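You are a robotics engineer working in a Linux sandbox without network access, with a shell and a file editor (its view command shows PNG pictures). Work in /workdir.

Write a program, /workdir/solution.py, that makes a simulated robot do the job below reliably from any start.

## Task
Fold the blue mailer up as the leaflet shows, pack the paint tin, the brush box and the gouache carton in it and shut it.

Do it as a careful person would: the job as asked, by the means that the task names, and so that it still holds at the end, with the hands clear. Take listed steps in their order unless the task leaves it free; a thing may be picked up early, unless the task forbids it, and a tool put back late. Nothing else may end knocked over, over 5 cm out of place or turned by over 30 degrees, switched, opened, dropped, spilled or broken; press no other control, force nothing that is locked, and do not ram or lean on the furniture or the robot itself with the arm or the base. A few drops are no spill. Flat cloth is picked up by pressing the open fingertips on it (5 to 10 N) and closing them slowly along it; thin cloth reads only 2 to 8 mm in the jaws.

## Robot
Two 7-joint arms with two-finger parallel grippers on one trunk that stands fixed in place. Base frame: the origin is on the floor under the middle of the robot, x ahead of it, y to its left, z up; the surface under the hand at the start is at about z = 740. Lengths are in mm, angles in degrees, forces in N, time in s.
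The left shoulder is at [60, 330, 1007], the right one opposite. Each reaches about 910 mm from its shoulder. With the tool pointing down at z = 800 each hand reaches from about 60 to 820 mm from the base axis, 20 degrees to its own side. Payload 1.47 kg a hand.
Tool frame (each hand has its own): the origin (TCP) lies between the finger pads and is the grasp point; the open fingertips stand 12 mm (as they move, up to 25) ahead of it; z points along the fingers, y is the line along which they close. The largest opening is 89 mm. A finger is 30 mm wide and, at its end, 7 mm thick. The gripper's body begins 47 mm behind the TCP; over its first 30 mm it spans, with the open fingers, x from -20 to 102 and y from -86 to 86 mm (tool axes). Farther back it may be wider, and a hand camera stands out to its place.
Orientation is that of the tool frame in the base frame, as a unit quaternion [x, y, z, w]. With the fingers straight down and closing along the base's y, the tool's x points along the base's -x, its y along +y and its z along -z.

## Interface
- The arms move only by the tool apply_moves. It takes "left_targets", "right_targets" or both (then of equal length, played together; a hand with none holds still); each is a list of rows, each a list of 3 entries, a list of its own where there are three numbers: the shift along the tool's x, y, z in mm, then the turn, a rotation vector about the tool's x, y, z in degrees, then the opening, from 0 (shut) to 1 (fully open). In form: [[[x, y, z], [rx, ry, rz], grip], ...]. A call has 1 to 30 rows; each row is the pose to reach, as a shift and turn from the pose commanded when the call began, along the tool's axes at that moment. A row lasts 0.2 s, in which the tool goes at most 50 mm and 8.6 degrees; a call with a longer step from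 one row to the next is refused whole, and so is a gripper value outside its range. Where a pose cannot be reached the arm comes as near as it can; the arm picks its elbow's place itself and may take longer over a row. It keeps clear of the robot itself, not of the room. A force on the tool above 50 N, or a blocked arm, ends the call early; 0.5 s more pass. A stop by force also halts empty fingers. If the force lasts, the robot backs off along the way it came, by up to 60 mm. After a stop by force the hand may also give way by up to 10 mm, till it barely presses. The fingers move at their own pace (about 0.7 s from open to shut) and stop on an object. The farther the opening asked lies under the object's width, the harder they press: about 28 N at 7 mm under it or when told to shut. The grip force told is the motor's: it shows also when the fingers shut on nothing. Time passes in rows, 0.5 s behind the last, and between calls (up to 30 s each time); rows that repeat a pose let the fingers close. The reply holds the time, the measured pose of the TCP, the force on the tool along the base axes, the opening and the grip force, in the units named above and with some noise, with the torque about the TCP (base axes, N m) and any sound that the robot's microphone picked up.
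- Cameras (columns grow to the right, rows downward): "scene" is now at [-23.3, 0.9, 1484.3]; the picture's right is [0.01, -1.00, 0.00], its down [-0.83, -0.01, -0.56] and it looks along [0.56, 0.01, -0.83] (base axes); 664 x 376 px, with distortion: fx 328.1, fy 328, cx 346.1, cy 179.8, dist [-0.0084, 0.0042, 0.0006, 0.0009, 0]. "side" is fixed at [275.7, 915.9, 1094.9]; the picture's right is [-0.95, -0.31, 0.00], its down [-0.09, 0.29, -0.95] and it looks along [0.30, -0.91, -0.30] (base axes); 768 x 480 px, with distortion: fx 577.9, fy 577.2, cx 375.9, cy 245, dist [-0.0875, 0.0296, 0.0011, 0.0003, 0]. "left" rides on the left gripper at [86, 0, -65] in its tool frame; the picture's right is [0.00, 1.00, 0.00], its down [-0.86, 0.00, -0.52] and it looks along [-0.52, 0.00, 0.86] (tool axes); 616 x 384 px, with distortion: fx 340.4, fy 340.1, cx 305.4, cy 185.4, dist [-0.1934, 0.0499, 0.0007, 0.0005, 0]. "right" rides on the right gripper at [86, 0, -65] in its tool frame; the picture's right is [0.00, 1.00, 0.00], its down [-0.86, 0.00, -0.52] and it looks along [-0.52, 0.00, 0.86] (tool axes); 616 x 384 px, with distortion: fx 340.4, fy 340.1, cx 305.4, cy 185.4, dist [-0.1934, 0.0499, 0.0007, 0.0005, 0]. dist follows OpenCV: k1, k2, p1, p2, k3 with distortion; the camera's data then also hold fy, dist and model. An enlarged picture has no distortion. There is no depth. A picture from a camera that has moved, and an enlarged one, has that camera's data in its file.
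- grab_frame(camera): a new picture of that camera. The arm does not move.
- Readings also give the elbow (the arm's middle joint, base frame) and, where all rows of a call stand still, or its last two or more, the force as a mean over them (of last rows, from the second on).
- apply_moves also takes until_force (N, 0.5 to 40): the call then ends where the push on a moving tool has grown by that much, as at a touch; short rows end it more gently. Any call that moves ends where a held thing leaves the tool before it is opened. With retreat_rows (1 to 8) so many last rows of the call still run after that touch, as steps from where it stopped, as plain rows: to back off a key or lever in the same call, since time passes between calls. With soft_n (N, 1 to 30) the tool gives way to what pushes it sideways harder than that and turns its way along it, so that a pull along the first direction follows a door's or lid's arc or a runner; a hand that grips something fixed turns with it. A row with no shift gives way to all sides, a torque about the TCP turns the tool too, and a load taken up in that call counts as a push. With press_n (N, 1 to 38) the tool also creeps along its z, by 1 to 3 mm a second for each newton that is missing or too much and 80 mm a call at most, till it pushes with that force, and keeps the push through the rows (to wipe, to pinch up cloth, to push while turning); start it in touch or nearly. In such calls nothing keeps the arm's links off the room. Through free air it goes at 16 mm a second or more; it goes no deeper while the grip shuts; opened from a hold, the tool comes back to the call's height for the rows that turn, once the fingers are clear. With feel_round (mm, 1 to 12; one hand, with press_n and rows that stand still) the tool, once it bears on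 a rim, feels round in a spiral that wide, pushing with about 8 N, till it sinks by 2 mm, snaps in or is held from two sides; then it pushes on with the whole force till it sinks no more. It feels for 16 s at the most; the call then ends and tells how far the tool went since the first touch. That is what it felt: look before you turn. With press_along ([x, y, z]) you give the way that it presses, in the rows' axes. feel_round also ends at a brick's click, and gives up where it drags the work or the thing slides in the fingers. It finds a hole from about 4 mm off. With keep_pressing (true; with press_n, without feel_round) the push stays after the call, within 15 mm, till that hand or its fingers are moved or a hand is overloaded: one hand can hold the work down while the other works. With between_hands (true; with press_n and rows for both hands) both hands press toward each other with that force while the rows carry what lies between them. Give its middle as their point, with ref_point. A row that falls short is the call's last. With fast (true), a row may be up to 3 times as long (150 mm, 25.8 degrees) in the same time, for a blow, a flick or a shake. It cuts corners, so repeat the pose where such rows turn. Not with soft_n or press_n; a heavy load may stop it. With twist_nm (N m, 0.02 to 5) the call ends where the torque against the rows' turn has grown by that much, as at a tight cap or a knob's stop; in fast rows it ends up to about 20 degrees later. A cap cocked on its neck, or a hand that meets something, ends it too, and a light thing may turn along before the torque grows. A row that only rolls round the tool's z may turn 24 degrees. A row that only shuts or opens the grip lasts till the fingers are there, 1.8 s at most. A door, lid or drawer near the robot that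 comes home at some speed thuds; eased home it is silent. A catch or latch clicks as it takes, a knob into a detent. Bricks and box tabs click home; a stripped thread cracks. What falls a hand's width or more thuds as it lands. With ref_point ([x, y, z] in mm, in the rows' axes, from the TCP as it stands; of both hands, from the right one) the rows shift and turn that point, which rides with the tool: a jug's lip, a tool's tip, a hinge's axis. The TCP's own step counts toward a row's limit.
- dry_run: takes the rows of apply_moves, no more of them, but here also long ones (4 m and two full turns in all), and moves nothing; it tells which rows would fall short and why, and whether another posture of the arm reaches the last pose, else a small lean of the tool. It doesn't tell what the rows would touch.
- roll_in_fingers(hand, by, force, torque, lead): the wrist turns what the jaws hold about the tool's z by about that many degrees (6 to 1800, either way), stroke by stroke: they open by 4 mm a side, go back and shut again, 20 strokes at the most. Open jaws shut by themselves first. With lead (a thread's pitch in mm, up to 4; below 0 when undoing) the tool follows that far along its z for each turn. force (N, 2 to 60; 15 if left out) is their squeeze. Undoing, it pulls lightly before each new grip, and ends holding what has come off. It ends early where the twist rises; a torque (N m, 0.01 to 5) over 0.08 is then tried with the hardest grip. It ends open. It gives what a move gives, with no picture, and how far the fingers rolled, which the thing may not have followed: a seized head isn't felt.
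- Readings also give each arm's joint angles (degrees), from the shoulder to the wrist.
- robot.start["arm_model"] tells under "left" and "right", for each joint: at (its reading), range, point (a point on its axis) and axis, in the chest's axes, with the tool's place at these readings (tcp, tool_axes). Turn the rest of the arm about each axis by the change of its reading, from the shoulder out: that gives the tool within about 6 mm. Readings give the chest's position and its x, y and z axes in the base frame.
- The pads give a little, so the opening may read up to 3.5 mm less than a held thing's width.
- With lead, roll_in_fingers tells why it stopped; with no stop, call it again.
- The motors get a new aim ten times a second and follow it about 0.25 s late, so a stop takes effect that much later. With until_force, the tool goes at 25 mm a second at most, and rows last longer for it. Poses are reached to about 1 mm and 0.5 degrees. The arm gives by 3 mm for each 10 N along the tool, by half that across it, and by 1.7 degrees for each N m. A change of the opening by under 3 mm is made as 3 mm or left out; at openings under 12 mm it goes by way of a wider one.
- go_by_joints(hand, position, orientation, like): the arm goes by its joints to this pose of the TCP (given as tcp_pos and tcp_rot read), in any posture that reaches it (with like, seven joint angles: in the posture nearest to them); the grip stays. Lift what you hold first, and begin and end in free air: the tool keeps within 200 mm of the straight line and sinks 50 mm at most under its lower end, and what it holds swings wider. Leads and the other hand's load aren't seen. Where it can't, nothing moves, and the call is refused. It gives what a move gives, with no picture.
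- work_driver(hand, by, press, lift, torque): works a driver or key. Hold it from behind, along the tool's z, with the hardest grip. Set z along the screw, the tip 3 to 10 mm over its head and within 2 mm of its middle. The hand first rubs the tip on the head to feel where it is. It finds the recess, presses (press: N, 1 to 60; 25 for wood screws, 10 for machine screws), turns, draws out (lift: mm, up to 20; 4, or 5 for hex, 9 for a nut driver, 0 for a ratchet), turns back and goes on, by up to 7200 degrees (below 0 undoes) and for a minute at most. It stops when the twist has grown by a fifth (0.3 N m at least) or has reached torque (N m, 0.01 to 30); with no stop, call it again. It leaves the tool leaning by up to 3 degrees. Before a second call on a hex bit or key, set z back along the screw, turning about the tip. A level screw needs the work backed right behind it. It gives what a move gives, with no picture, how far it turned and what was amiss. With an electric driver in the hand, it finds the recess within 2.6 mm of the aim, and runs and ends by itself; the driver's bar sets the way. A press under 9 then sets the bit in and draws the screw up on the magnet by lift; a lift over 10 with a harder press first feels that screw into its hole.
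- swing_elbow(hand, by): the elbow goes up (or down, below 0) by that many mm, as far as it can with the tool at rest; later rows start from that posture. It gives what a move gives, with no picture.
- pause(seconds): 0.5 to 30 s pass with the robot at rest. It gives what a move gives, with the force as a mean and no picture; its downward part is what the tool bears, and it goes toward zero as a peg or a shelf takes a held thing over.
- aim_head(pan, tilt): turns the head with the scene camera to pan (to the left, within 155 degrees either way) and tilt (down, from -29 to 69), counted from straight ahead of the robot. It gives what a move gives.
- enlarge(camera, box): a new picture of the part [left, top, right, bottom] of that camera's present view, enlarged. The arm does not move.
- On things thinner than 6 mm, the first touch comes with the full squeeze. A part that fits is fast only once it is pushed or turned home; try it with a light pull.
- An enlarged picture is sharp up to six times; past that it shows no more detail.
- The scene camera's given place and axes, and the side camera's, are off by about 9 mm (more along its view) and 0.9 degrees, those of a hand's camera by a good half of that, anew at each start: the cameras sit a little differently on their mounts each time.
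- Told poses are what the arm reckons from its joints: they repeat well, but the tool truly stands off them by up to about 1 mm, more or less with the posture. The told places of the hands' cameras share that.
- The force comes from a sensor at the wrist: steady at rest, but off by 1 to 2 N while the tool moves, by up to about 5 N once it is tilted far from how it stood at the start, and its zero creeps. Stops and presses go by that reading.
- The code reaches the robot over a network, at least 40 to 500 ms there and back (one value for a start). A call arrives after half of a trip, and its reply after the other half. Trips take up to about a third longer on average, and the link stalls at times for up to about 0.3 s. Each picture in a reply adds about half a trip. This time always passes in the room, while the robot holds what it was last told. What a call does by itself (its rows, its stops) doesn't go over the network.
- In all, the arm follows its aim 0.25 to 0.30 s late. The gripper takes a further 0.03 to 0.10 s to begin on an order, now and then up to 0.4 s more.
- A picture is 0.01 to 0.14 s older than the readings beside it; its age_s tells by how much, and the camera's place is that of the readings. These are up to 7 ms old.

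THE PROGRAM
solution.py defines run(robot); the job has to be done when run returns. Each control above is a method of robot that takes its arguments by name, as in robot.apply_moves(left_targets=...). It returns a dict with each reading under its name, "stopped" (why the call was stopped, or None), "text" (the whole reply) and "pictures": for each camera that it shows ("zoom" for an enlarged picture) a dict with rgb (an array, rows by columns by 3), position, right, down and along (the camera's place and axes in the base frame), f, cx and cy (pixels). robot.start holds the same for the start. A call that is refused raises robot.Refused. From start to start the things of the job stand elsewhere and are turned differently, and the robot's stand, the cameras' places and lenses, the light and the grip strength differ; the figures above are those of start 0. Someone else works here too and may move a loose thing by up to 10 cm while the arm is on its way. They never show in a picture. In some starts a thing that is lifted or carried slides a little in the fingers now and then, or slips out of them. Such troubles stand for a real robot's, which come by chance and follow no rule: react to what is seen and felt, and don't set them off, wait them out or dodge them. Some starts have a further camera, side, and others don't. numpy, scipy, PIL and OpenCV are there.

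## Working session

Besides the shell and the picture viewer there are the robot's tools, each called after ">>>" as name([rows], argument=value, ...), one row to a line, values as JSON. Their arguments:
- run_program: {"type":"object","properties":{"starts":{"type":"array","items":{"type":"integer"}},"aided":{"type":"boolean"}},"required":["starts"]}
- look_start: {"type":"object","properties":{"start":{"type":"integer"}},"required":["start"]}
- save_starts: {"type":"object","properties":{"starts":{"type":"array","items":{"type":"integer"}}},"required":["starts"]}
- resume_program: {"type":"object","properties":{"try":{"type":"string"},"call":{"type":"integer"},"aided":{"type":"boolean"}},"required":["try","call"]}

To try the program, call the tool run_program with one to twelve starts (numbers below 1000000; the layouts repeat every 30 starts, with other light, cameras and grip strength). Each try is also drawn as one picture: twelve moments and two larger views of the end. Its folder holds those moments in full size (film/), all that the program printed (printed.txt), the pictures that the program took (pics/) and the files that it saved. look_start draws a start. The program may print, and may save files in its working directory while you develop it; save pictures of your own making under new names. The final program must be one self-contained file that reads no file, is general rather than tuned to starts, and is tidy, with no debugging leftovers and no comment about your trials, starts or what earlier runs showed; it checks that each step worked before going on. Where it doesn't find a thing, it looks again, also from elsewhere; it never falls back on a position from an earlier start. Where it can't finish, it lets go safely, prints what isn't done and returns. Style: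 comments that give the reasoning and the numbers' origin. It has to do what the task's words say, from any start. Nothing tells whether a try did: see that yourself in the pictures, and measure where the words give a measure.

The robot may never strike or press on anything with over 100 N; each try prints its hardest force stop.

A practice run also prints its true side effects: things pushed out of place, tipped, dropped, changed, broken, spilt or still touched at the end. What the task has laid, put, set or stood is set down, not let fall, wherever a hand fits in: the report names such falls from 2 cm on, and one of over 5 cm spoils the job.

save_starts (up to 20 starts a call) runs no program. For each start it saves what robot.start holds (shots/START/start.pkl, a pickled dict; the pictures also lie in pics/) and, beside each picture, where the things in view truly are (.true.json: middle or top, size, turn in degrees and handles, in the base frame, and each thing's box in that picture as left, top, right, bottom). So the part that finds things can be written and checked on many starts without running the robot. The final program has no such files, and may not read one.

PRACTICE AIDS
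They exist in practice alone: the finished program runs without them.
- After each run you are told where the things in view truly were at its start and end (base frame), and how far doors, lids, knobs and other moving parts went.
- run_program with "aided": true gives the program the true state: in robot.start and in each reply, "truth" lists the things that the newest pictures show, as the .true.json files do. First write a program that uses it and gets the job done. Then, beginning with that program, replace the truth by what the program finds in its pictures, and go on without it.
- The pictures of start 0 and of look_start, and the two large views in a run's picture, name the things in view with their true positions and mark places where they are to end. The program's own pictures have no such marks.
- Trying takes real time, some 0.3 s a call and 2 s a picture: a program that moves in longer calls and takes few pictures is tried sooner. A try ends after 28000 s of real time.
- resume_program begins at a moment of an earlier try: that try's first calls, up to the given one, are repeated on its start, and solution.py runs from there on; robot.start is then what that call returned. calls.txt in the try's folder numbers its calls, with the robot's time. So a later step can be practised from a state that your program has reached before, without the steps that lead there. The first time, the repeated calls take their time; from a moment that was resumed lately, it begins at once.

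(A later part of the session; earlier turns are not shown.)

```bash
cd /workdir; cat src/4_job.py
```

```text
# --------------------------------------------------------------------- keeping track of the work

PLACE_SPREAD = dict(x=15, y=15, yaw=6)

# Where the mailer is to lie for a piece of work: the place that suits the arms best, the side of
# the hand that holds it, the points (u, v) that the work comes low over, and a function that
# gives the work's ways at a place, each with the side of its hand.
Station = namedtuple("Station", "wish holder low ways")


class Hold(namedtuple("Hold", "side place facing", defaults=[LEFT])):
    """A hand on the front wall, near its own end of it; facing is its camera's side."""

    def pose(self, angle=90, r=46, gap=None, lift=0):
        """With the wall folded by that angle, and the fingertips r from its crease."""
        out = vec(0, -cos(angle), sin(angle))
        return self.place.pose(vec(68 * self.side, -HALF_V, MID + lift) + r * out, -out,
                               vec(self.facing, 0, 0), gap)

    def approach(self, angle):
        near = self.pose(angle, 95, 60)
        return [shifted(near, 40 * UP), near, self.pose(angle, 43, 60)]


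class Job:
    """What is known of the mailer and the room, and which hand holds the mailer."""

    def __init__(self, robot):
        self.rig = Rig(robot)
        self.eyes = Eyes(self.rig)
        self.box = self.room = self.held = None
        self.locked = set()              # the sides whose walls are locked
        self.places = {}                 # the place chosen for each station
        self.dropped = False             # whether the good in hand slipped out of the fingers

    @property
    def front_at_rest(self):
        """The head camera sees the front wall edge on, so its angle is better known than seen."""
        return 90 if self.locked else 58

    @property
    def fast(self):
        """The creases that the locked side walls hold square."""
        return {name: 90 for side in self.locked for name in Mailer.CREASES
                if name == "front" or name.startswith(HAND[side]) and "wing" not in name}

    def spread(self, box):
        """What may change between two looks: the place, and folded creases, which creep."""
        return {**PLACE_SPREAD, **{name: 4 for name in Mailer.CREASES if box[name] and name not in self.fast}}

    def expect(self, folds):
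        self.box = self.box.but(folds)

    def match(self, box, folds, states):
        """Fit the mailer to a new picture.  It is in one of these states (sets of folds); the
        folds given, each with its spread, are in doubt and are sought widely.

        Returns the fit's merit and the fit.
        """
        view = self.eyes.close_up(np.vstack([box.but(state).outline() for state in states]))
        view.ignore(self.room.lookup(self.room.blue, view.on_table()))
        guess = max((scan(box.but(state), view, folds) for state in states), key=partial(cover, view=view))
        # A far search can latch on to a panel's cut edge, and a near one can fall short.
        fits = [fit(guess, [view], {**self.spread(guess), **folds}, reaches) for reaches in (NEAR, FAR)]
        return max(((cover(found.body, view) * (1 + found.support / 5), found) for found in fits), key=first)

    def look(self, folds=None, states=({},)):
        """Bring the model up to date, and return it."""
        folds, box = folds or {}, self.box.but(self.fast)
        best = self.match(box, folds, states)
        if best[1].support < 0.7:        # it has been moved, or a panel has been bent
            wide, moved = self.eyes.grab("scene"), box
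            for reach, turn in ((200, 60), (40, 10)):
                moved, _ = search(moved, wide, moved["x"] + vec(-reach, reach), moved["y"] + vec(-reach, reach),
                                  moved["yaw"] + np.linspace(-turn, turn, 13))
            best = max(best, self.match(moved, folds, states), key=first)
        if best[1].support < 0.7:
            loose = {name: 12 for name in Mailer.CREASES if name not in self.fast}
            best = max(best, self.match(box.at(best[1].body.place), {**loose, **folds}, states), key=first)
        if best[1].support < 0.62:
            raise Trouble("the mailer does not look as it should")
        self.box = best[1].body
        return self.box

    def true_up(self, side, looks, spread, reaches):
        """Use the mailer, a large target of known size, to find how the head's camera and one
        hand's sit on their mounts.  Returns a wide view with that arm out of its parking place.

        A camera's offset shows when its hand turns, and its skew when the hand shifts or leans.
        """
        rig, eyes = self.rig, self.eyes
        views = [eyes.close_up(self.box.outline())]
        for azimuth, lean, aside in looks:
            for distance in (380, 330, 280):
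                pose = viewpoint(self.box.place.world((0, 40, 0)) + (0, aside, 0), azimuth, lean, distance)
                if rig.plan(side, [pose]).score > 0:
                    rig.fly(side, pose)
                    rig.pause(0.5)
                    views.append(eyes.grab(HAND[side]))
                    break
        wide = eyes.grab("scene")
        rig.park(side)
        mounts = {view.camera: eyes.mounts[view.camera] for view in views}
        found = fit(self.box, views, spread, reaches, mounts)
        if found.support < 0.75 or max(found.doubt["x"], found.doubt["y"]) > 2:
            raise Trouble("the cameras disagree about the mailer")
        eyes.mounts.update(mounts)
        self.box = found.body
        return wide

    def confirm(self, place, slack=5):
        """A last look before a contact, since someone may have moved the mailer meanwhile.

        The arms hide much of it by then, so it is enough that half of the rest is where it was.
        """
        _, found = self.match(self.box, {}, ({},))
        if found.support < 0.55 or (found.body.place.apart(place) > (slack, slack / 2)).any():
            raise Trouble("the mailer has been moved")
        self.box = found.body

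    def room_at(self, place, shape):
        """How far points (u, v, w) of the mailer keep from other things and from the robot's
        stand, and its base from the table's edge."""
        points = place.world(shape)
        base = place.world([(u, v, 0) for u in (-HALF_U, HALF_U) for v in (-HALF_V, HALF_V)])
        return min(self.room.lookup(self.room.free, points).min(), points[:, 0].min() - 175,
                   self.room.lookup(self.room.inside, base).min() + 15)

    def shape(self):
        return self.box.place.local(self.box.outline())

    def choose_place(self, station):
        """The place nearest to the wished one with room round it and in the arms' joints."""
        wish, holder, low, ways = station
        shape, arms = np.vstack([self.shape(), at_height(low, 0)]), self.rig.arms
        places = [Place(wish.x + dx, wish.y + dy, wish.yaw + turn) for dx in range(-120, 121, 15)
                  for dy in range(-90, 121, 30) for turn in (-14, -7, 0, 7, 14)]
        costs = [place.apart(wish) @ vec(1, 5) + 15 * max(0, 25 - self.room_at(place, shape)) for place in places]
        best = (np.inf, wish)
        for i in np.argsort(costs)[:25]:
            if costs[i] < best[0]:
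                hold = Hold(holder, places[i])
                holding = arms[holder].plan(hold.approach(68) + [hold.pose()])
                if holding.postures is None:
                    continue
                balls = arms[holder].balls(holding.postures[-1], 0)
                scores = [holding.score] + [arms[side].plan(way, None if side == holder else balls).score
                                            for side, way in ways(places[i])]
                best = min(best, (costs[i] + 15 * max(0, 8 - min(scores)), places[i]), key=first)
        return best[1]

    def path(self, goal):
        """Places on the way to a goal, bent aside so that the mailer brushes nothing."""
        here, shape = self.box.place, self.shape()
        start = vec(here.x, here.y, here.yaw)
        change = vec(goal.x - here.x, goal.y - here.y, wrap(goal.yaw - here.yaw))

        def places(bend):
            return [Place(*(start + change * t + 4 * t * (1 - t) * vec(*bend)))
                    for t in np.linspace(0, 1, 13)]

        def cost(bend):
            tight = [max(0, 20 - self.room_at(place, shape)) for place in places(bend)]
            return np.linalg.norm(bend) + 10 * sum(tight)

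        return places(min(itertools.product((0, -30, -60, -90), (0, -40, 40, 80), (0, -15, 15)), key=cost))

    def carrying(self, hold):
        """The way of a hand that slides the mailer to its place, with the front a little raised."""
        angle = min(self.front_at_rest + 20, 90)
        return [hold._replace(place=place).pose(angle, 49) for place in self.path(hold.place)] + [hold.pose()]

    def taking(self, hold):
        """The way of a hand to the front wall, and on with it."""
        here = hold._replace(place=self.box.place)
        return here.approach(min(self.front_at_rest + 13, 90)) + self.carrying(hold)

    def hold(self, station):
        """Have the mailer at a station, held by its upright front wall."""
        if station.wish not in self.places:
            self.places[station.wish] = self.choose_place(station)
        rig, hold = self.rig, Hold(station.holder, self.places[station.wish])
        if self.held and self.held.side != hold.side:
            # The mailer changes hands where the new one is to hold it, if the old one gets there.
            side, bring = self.held.side, self.held._replace(place=hold.place)
            postures = rig.arms[side].follow(rig.read(side, "joint angles"), self.carrying(bring))
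            if postures is not None and rig.arms[side].rate(postures) > 0:
                self.carry(bring)
            self.leave_wall()
        if self.held:
            if self.held != hold:
                self.carry(hold)
            return
        self.look()
        if rig.plan(hold.side, self.taking(hold)).score < 0:       # then the other hand brings it
            self.take_wall(max((Hold(-hold.side, hold.place, facing) for facing in HAND),
                               key=lambda other: rig.plan(other.side, self.taking(other)).score))
            self.leave_wall()
            self.look()
        self.take_wall(hold)

    def settle(self, station):
        """Look at the mailer, and bring it back to its station if it has been moved off it."""
        shift, turn = self.look().place.apart(self.places[station.wish])
        if shift > 20 or turn > 4:
            self.hold(station)
            self.leave_wall()
            self.look()

    def take_wall(self, hold):
        rig, side, place = self.rig, hold.side, self.box.place
        way = self.taking(hold)
        rig.park(-side)
        rig.fly(side, *way)
        rig.go(side, way[1])
        self.confirm(place)
        rig.go(side, way[2], STAY, step=20)
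        rig.grip(side, "the front wall", CARD)
        self.carry(hold)

    def carry(self, hold):
        self.rig.park(-hold.side)
        way = self.carrying(hold)
        self.held = None
        self.rig.go(hold.side, *way, step=25, turn=6)
        self.held = hold
        self.box = self.box.at(hold.place).but({"front": 90})
        self.confirm(hold.place, 12)             # it may have shifted a little in the fingers

    def leave_wall(self):
        """Ease the wall back to where it rests, so that it does not flick the mailer, and let go."""
        hold, self.held = self.held, None
        above, near, on = hold.approach(min(self.front_at_rest + 13, 90))
        self.rig.go(hold.side, on._replace(gap=None), turn=6)
        self.rig.release(hold.side, 60)
        self.rig.go(hold.side, near, above)
        self.expect({"front": self.front_at_rest})
        self.rig.park(hold.side)

    def let_go(self):
        """After trouble: open the hands, draw them back along their fingers, and park them."""
        rig = self.rig

        def withdraw(side):
            if self.held and self.held.side == side:
                self.leave_wall()
            elif rig.spot(side)[2] < TABLE + 220 and not rig.parked(side):
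                empty = rig.opening(side) < 1.2
                rig.release(side, 0 if empty else min(rig.opening(side) + 25, FULL))
                rig.go(side, drawn_back(rig.told[side], 70), step=20)

        def rise(side):
            if rig.spot(side)[2] < TABLE + 220 and not rig.parked(side):
                rig.go(side, shifted(rig.told[side], 40 * UP), step=20)

        holder = self.held.side if self.held else LEFT
        for side, action in (*itertools.product((-holder, holder), (withdraw, rise)),
                             (-holder, rig.park), (holder, rig.park)):
            try:
                action(side)
            except Trouble as trouble:
                print(f"While letting go: {trouble}")
        self.held = None
```

```bash
cd /workdir; cat src/5_fold.py
```

```text
# ------------------------------------------------------------------------------ folding the tray

def survey(job):
    """Find the flat mailer, and what else is on the table."""
    rig, eyes = job.rig, job.eyes
    wide = [eyes.grab("scene")]                  # each picture shows what an arm hides in another
    rig.call("aim_head", pan=3, tilt=54)
    for side in (RIGHT, LEFT):
        rig.park(side)
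    wide.append(eyes.grab("scene"))
    box, contrast = search(Mailer(500, 150, -90), wide[-1], (250, 750), (-200, 550), range(-180, 180, 10))
    if contrast < 0.4:
        raise Trouble("the mailer is not to be seen")
    job.box = fit(box, wide[-1:], PLACE_SPREAD, VERY_FAR).body
    job.room = Room(wide, job.box)
    rig.things = lambda: [job.box.balls(), job.room.balls]
    wide.append(job.true_up(LEFT, ((95, 15, 60), (10, 0, 0), (-85, -5, -60)), dict(x=30, y=30, yaw=5), VERY_FAR))
    for view in wide:
        view.remount(eyes.mounts["scene"])
    job.room = Room(wide, job.box)
    rig.arms[RIGHT].bound = min(rig.arms[RIGHT].bound, job.room.right_end + 45)


def bearing(place, u, toward, lean, facing, w):
    """Shut fingers on the base.  They lean out of the other hand's way, and bear on the long edge
    of the lower fingertip."""
    out = vec(sin(toward), cos(toward), 0)
    return place.pose((u, 35, w), -out * sin(lean) + DOWN * cos(lean), facing * np.cross(UP, out), 0,
                      (0, PAD * facing, TIP))


def pushing(place, u, facing, v, w, lean=0):
    """Shut fingers that push toward the back; the point is the tip of the leading one."""
    return place.pose((u, v, w), vec(0, sin(lean), -cos(lean)), vec(facing, 0, 0), 0, (0, -PAD * facing, TIP))


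def on_edge(push, angle, overlap=0):
    """On the front wall's edge, and reaching down past it by so much.  The hand leans more and
    more, which in the end clears the wall's top."""
    lean = np.interp(angle, (6, 15, 40, 90), (0, 8, 14, 25))
    slant = min(lean, 90 - angle)                # of the finger, or of the wall once that is steeper
    return push(-HALF_V - WALL * cos(angle) - MID * sin(angle) + overlap * sin(slant),
                WALL * sin(angle) - overlap * cos(slant), lean)


def front_way(push):
    return [push(-142, 85), push(-142, 25), push(-138, 0), *(on_edge(push, a, 12) for a in (35, 70, 105)),
            push(-130, 55), push(-135, 105)]


def share_front(job):
    """Which hand is to fold the front wall, and how both hands are to stand.

    Returns the score, that hand's side, the two hands' pose functions, and the balls that the
    folding arm sweeps.
    """
    rig, place, best = job.rig, job.box.place, (-99,)
    for side, u, facing in itertools.product(HAND, (45, -45), (1, -1)):
        push = partial(pushing, place, u, facing)
        fold = rig.plan(side, front_way(push))
        footing = job.room.lookup(job.room.inside, place.world((u, -145, 0)))      # it starts on the table
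        if min(fold.score, footing) > best[0]:
            swept = np.vstack([rig.arms[side].balls(q, 0) for q in fold.postures[2:-1]])
            for toward, lean, camera in ((-90 * side, 8, -side), (-90 * side, 25, -side), (-45 * side, 25, -side),
                                         (0, 15, 1), (0, 15, -1)):
                bear = partial(bearing, place, u, toward, lean, camera)
                score = min(rig.plan(-side, [bear(70), bear(3)], swept).score, fold.score, footing) - lean / 15
                if score > best[0]:
                    best = (score, side, push, bear, swept)
    return best


def push_back(job):
    """Push the flat mailer away from the robot, with one hand against each side flap."""
    rig, place = job.rig, job.box.place
    for by in range(100, 0, -10):
        goal = Place(*place.world((0, by, 0))[:2], place.yaw)
        if goal.x < 570 and job.room_at(goal, job.shape()) > 10:
            break
    else:
        return
    ways = {}
    for side in HAND:
        # The tips stay 2 mm up: dragged over the table, they would dig in.
        corners = ((-77, 70), (-77, 20), (-77, 2), (by - HALF_V, 2), (by - 77, 10), (by - 77, 70))
        ways[side] = max(([pushing(place, 205 * side, facing, *corner) for corner in corners] for facing in (1, -1)),
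                         key=lambda way: rig.plan(side, way).score)
        rig.fly(side, *ways[side])
    rig.move({side: way[1:2] for side, way in ways.items()})
    job.confirm(place)
    rig.move({side: [way[2], STAY, way[3], STAY, *way[4:]] for side, way in ways.items()}, step=7)
    job.box = job.box.at(goal)
    for side in HAND:
        rig.park(side)
    job.look()


def fold_front(job):
    """One hand bears on the base.  The other pushes its shut fingertips against the front wall's
    edge and lifts that by friction; then it goes under the edge and sweeps the wall over."""
    rig = job.rig
    if job.look({"front": 20})["front"] > 42:
        return
    rig.move({side: [jaws(0)] for side in HAND})
    share = share_front(job)
    if share[0] < 7:                             # too near a shoulder, or the table's edge
        push_back(job)
        share = share_front(job)
    if share[0] < -10:
        raise Trouble("the mailer lies out of reach")
    _, folder, push, bear, swept = share
    holder, place = -folder, job.box.place

    way = front_way(push)
    rig.fly(folder, *way)
    rig.go(folder, way[1])
    rig.fly(holder, bear(70), bear(3), other=swept)
    rig.go(holder, bear(25))
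    job.confirm(place)
    rig.move({holder: [bear(10), STAY, STAY], folder: [push(-138, 7)]})
    unloaded = {side: rig.read(side, "force") for side in HAND}
    rig.touch(holder, bear(-12))
    rig.touch(folder, push(-138, -15))
    table = place.local(rig.spot(folder))[2]
    holding = {holder: unloaded[holder] + place.R @ (0, 10, 29)}
    rig.exert(holding)
    # The edge takes 3.5 N to lift, and friction is 0.45: so it needs a push of 8 N, and gets well
    # over twice that.  The holder pulls against a part of it, and the table takes the rest.
    for force in (20, 22, 18, 22):
        rig.go(folder, push(-136, table - 1), push(-124, table - 1), STAY, STAY, step=2.5)
        rig.exert({**holding, folder: unloaded[folder] + place.R @ (0, -force, 3)})
        lead = vec(*(rig.told[folder].p - on_edge(push, 0).p)[:2], table + 3)       # keeps that push
        rig.go(folder, *(shifted(on_edge(push, a), lead) for a in range(5, 41, 5)), *wait(1), step=2.5)
        borne = np.linalg.norm(rig.read(folder, "force") - unloaded[folder])
        rig.go(folder, push(-142, 35, 12), push(-142, 10, 10), step=10)
        if borne > 2:                            # else the edge has slipped off the fingers
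            break
        rig.go(folder, push(-140, 7))
    # The edge now stays some 20 mm up, so the fingers can get under it.
    rig.go(folder, push(-134, 9, 10), step=10)
    rig.go(folder, *(on_edge(push, a, 12) for a in range(20, 106, 5)), *wait(3), step=6)
    job.expect({"front": job.front_at_rest})
    rig.go(folder, way[-2], step=15, turn=5)
    rig.go(holder, bear(30), bear(70))
    rig.park(holder)
    rig.go(folder, way[-1])
    rig.park(folder)
    if job.look({"front": 20})["front"] < 42:
        raise Trouble(f"the front wall stands at {job.box['front']:.0f} degrees only")


def lid_axes(slope):
    """Along the lid away from its crease, and out of its inner face."""
    return vec(0, cos(slope), sin(slope)), vec(0, -sin(slope), cos(slope))


def on_lid(s, slope, back=90):
    """The point of the lid's middle line that is s from its crease."""
    return vec(0, HALF_V + WALL * cos(back), MID + WALL * sin(back)) + s * lid_axes(slope)[0]


def on_wing(place, side, at, slope, fold, r, slant, facing, gap=None):
    """Fingers astride a wing, their tips r out from its crease abreast of a point of the lid.

    The hand slants toward the lid's far edge, and its camera faces that edge or (-1) the near one.
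    """
    along, inward = lid_axes(slope)
    out = vec(side * cos(fold), 0, 0) + inward * sin(fold)
    return place.pose(at + (side * WING_U, 0, 0) + r * out, -out * cos(slant) - along * sin(slant),
                      facing * along, gap)


def steering(place, back, slope=None, fold=None, gap=None):
    """The left hand on the lid's wing.  The lid soon stands up, and stays above the back wall.

    The grip is near the lid's crease: twice as far out, the torque would prise the jaws open.
    """
    slope = np.interp(back, (0, 40, 110, 158), (0, 85, 90, 105)) if slope is None else slope
    fold = np.interp(back, (15, 45), (40, 0)) if fold is None else fold
    return on_wing(place, LEFT, on_lid(42, slope, back), slope, fold, 19, 15, 1, gap)


BACK_STATION = Station(Place(450, 245, -66), RIGHT, [(-240, 130), (-240, 260)], lambda place: [
    (LEFT, [shifted(steering(place, 0), place.R @ (-90, 0, 80)), *(steering(place, a) for a in (0, 40, 110, 158))])])


def fold_back(job):
    """The back wall has no free edge, so it is steered by the lid's left wing.

    To stay upright it has to be folded to 158 degrees.
    """
    rig = job.rig
    job.hold(BACK_STATION)
    flat, half, nearly, upright = ({"back": back, "lid": lid, "left back ear": ears, "right back ear": ears}
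                                   for back, lid, ears in ((0, 0, 0), (42, 28, 0), (80, -4, -5), (86, -14, -26)))
    hold, box = job.held, job.look({"back": 10, "lid": 10, "left wing": 15}, (flat, half, nearly, upright))
    if box["back"] > 78:
        return
    place = box.place
    pinch = partial(steering, place)

    def scoop(gap, by=(0, 0, 0)):
        # The lower finger's pad stays where the wing is to come to lie, 40 degrees up.
        return shifted(pinch(0, gap=gap), place.R @ (by + max(gap / 2 - MID, 0) * vec(sin(40), 0, cos(40))))

    rising = [pinch(back) for back in np.linspace(min(box["back"] + 5, 110), 110, 22)]
    over = [pinch(back) for back in np.linspace(116, 158, 8)]
    if box["back"] < 20:
        # The holder lifts the whole sheet, and lays its wing down on the lower finger.
        rig.fly(LEFT, scoop(40, (-90, 0, 80)), scoop(40), *rising[::3], over[-1])
        rig.move({RIGHT: [hold.pose(job.front_at_rest + 3, lift=60)], LEFT: [scoop(40, (-90, 0, -2))]})
        rig.go(LEFT, scoop(40, (-25, 0, -2)), step=15)
        rig.move({RIGHT: [hold.pose(95, 45)], LEFT: [scoop(40)]}, step=10)
        rig.go(LEFT, scoop(27), scoop(18), STAY, scoop(0)._replace(gap=None))
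    else:
        start = pinch(box["back"], box.slope, box["left wing"], 45)
        rig.fly(LEFT, drawn_back(start, 90), start, *rising[::3], over[-1])
        rig.move({RIGHT: [hold.pose(95, 45)], LEFT: [drawn_back(start, 60), start, STAY]}, step=20)
    rig.grip(LEFT, "the lid's wing", CARD)
    job.expect({"back": 60, "lid": 0})
    rig.go(LEFT, *rising, STAY, turn=6)
    rig.go(RIGHT, hold.pose(57, 45))                # out of the way of the lid
    rig.go(LEFT, *over, STAY, STAY, turn=6)
    # The arm gives under the crease's force: make up for it, but stay under 28 N.
    crease = over[-1].R.T @ (place.world(on_lid(0, 0, 158) + (-WING_U, 0, 0)) - over[-1].p)
    for _ in range(2):
        rig.pause(4)
        short = place.local(rig.spot(LEFT, crease))[2] - on_lid(0, 0, 158)[2]
        more = min(short, 0.8 * (28 - rig.read(LEFT, "force")[2]))
        if more > 1:
            rig.go(LEFT, shifted(rig.told[LEFT], more * DOWN), STAY, step=4)
    rig.pause(4)
    # On the way back the wing is bent the other way, which takes out the set that it got.
    rig.go(LEFT, pinch(135, 100, 0), pinch(120, 95, 0), pinch(105, 85, 0), pinch(90, 76, -25), *wait(1.2),
           pinch(90, 78, 0), STAY)
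    rig.go(RIGHT, hold.pose())
    rig.release(LEFT, 50)
    rig.go(LEFT, drawn_back(rig.told[LEFT], 110))
    if job.look({"back": 5, "lid": 6, "left wing": 8}, (half, nearly, upright))["back"] < 78:
        raise Trouble(f"the back wall stands at {job.box['back']:.0f} degrees only")


def leaning(place, side, u, v, w, lean, gap=0):
    """A hand that leans outward, with its jaws across a side wall and its camera to the front.

    The point, with u counted toward that side, is the tip of the inner finger's back.
    """
    return place.pose((side * u, v, w), vec(-side * sin(lean), 0, -cos(lean)), vec(0, -1, 0), gap,
                      (0, side * (gap / 2 + PAD), tip_ahead(gap)))


def ear_way(place, side, wall):
    """In behind an ear, round its upright crease to 125 degrees, and out again."""
    end, behind = (1, -54) if wall == "back" else (-1, -26)      # folding the back wall bent its ears back
    return [leaning(place, side, EAR_U + out, end * (HALF_V + MID - inward), w, 46) for out, inward, w in (
        (100, behind, 90), (100, behind, 50), (70, behind, 17), (36, behind, 17),
        (40, -10, 17), (35, 17, 17), (19, 33, 17), (1, 40, 17), (-15, 44, 17), (-32, 44, 17),
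        (20, 40, 17), (100, 40, 60))]


def side_way(place, side):
    """Under a side flap, up with it, and over with its inner wall: three lists of poses."""
    def finger(u, w, lean=50, gap=0):
        return leaning(place, side, u, -15, w, lean, gap)

    under = [finger(275, 90), finger(275, 60), finger(270, 12), finger(232, 12)]
    up = [finger(HALF_U + 128 * cos(a) + MID * sin(a), MID + 128 * sin(a)) for a in range(10, 91, 10)]
    # On the way over, the hand rights itself and opens, so that it comes down astride the wall.
    over = [finger(100 - 48 * sin(a), 75 + 48 * cos(a), 50 * (1 - a / 90), min(a, 75)) for a in range(0, 91, 15)]
    return under, up, over + [finger(55, 55, 0, 75), finger(55, 32, 0, 75)]


def pressing(place, side, w, lean=20, gap=None):
    """Astride a side wall.  Leaning back by 20 degrees, the hand has the edge of its palm on the
    wall's top when the fingertips are at w = 14."""
    return place.pose((99 * side, -35, w), vec(0, -sin(lean), -cos(lean)), vec(0, -1, 0), gap)


def side_station(side, wish):
    return Station(wish, -side, [(358 * side, -60), (358 * side, 30), (260 * side, 140)], lambda place: [
        (side, sum(side_way(place, side), [])[::3] + [pressing(place, side, 10)]),
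        *((side, ear_way(place, side, wall)[::3]) for wall in ("back", "front"))])


SIDE_STATIONS = {LEFT: side_station(LEFT, Place(430, 230, -112)), RIGHT: side_station(RIGHT, Place(475, 300, -112))}


def ears_of(side):
    return {f"{HAND[side]} {wall} ear": wall for wall in ("back", "front")}


def ears_out(box, side):
    return {ear: wall for ear, wall in ears_of(side).items() if box[ear] < 55}


def fold_ears(job, side):
    """Folded to 135 degrees, an ear stays at about 80."""
    rig = job.rig
    job.hold(SIDE_STATIONS[side])
    rig.go(side, jaws(0))
    for ear, wall in ears_out(job.box, side).items():
        way = ear_way(job.box.place, side, wall)
        rig.fly(side, *way)
        rig.go(side, *way[1:4], STAY)
        rig.go(side, *way[4:-2], step=10)
        rig.pause(6)
        rig.go(side, *way[-2:])
        job.expect({ear: 80})
    rig.park(side)
    if ears_out(job.look(dict.fromkeys(ears_of(side), 35)), side):
        raise Trouble("an ear still stands out")


def roll_side(job, side):
    """Raise the outer wall and roll the inner one down over the ears; the hand ends astride both."""
    rig = job.rig
    level, place = job.held.pose(), job.box.place
    under, up, over = side_way(place, side)
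    rig.go(side, jaws(0))
    rig.fly(side, *under, *up[::4], *over[::2], pressing(place, side, 10))
    # The holder rolls the tray by 5 degrees about its far side, to let the finger under the flap.
    roll, pivot = turned(place.R[:, 1], -5 * side), place.world((-side * HALF_U, 0, 0))
    rig.move({side: under[1:3], -side: [Pose(pivot + roll @ (level.p - pivot), roll @ level.R, None)]})
    rig.go(side, under[3], step=20)
    rig.go(-side, level)
    rig.go(side, *up, STAY, step=15)
    rig.go(side, *over[:-2], STAY, step=12)
    rig.go(side, over[-2], STAY, over[-1], STAY, step=8)


def recapture_side(job, side):
    """Right a wall that has sprung open again with the outer finger, and then bring the inner
    finger down on its inner wall."""
    place, angle = job.box.place, job.box[f"{HAND[side]} outer wall"]

    def righting(a, r=52, lean=50):
        gap = min(75, 50 / cos(lean) - PAD)
        return leaning(place, side, HALF_U + r * cos(a) + MID * sin(a) - (gap + PAD) * cos(lean), -15,
                       MID + r * sin(a) + (gap + PAD) * sin(lean), lean, gap)

    way = ([righting(angle - 12, 150)] + [righting(a) for a in np.linspace(angle - 15, 87, 6)]
           + [righting(87, lean=lean) for lean in (40, 30, 20, 10, 0)] + side_way(place, side)[2][-1:])
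    job.rig.go(side, jaws(way[0].gap))
    job.rig.fly(side, *way[::2], pressing(place, side, 10))
    job.rig.go(side, *way[:-1], STAY, way[-1], STAY, step=8)


def lock_side(job, side):
    """Fold a side wall double and push its tabs home in the base's slots."""
    rig = job.rig
    job.hold(SIDE_STATIONS[side])
    panels = [f"{HAND[side]} {name}" for name in ("outer wall", "wall top", "inner wall")]
    flat, raised, curled, upright = (dict(zip(panels, folds))
                                     for folds in ((0, 0, 0), (50, 0, 0), (51, 45, 67), (90, 87, 93)))
    box = job.look({**dict.fromkeys(panels, 8), **dict.fromkeys(ears_of(side), 20)}, (flat, raised, curled, upright))
    if box[panels[0]] < 20 and ears_out(box, side):
        fold_ears(job, side)
    press, clicks = partial(pressing, box.place, side), rig.clicks
    if box[panels[0]] > 80:                      # then its tabs have caught already, if only just
        clicks -= 2
        rig.go(side, jaws(30))
        rig.fly(side, press(120, 0), press(14))
        rig.go(side, press(25, 0), step=20)
    else:
        (recapture_side if box[panels[2]] > 35 else roll_side)(job, side)
    rig.go(side, jaws(30), STAY, jaws(18), STAY)
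    for squeeze in (8, 6, 9):
        # Squeezed to its 9.5 mm, the double wall has its tabs over the slots.  They go in under
        # 18 N on its top, and the fingers' friction takes up about as much again.
        rig.go(side, press(18), STAY, step=6, turn=5)
        rig.go(side, jaws(3), *wait(1))
        if rig.opening(side) < 6.5:
            raise Trouble("the side wall is not between the fingers")
        rig.go(side, jaws(squeeze), *wait(0.6))
        for w in range(12, -24, -4):
            rig.go(side, press(w), STAY, step=2)
            if rig.clicks >= clicks + 2 or rig.read(side, "force")[2] > 38:
                break
        rig.go(side, press(15), STAY, step=5)
        rig.go(side, jaws(16))
        if rig.clicks >= clicks + 2:
            job.locked.add(side)
            job.expect({"back": 88})
            rig.go(side, press(-14), step=1.5, until_force=32)      # the click comes before the top is level
            break
    rig.go(side, press(20), jaws(27), press(25, 0), step=10, turn=5)
    rig.go(side, *(shifted(press(25, 0), box.place.R @ by) for by in ((0, 0, 60), (50 * side, -20, 110))))
    rig.park(side)
    if job.look({name: 5 for name in panels}, (curled, upright))[panels[0]] < 80:
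        job.locked.discard(side)
    if side not in job.locked:
        raise Trouble("the tabs did not click home")
```

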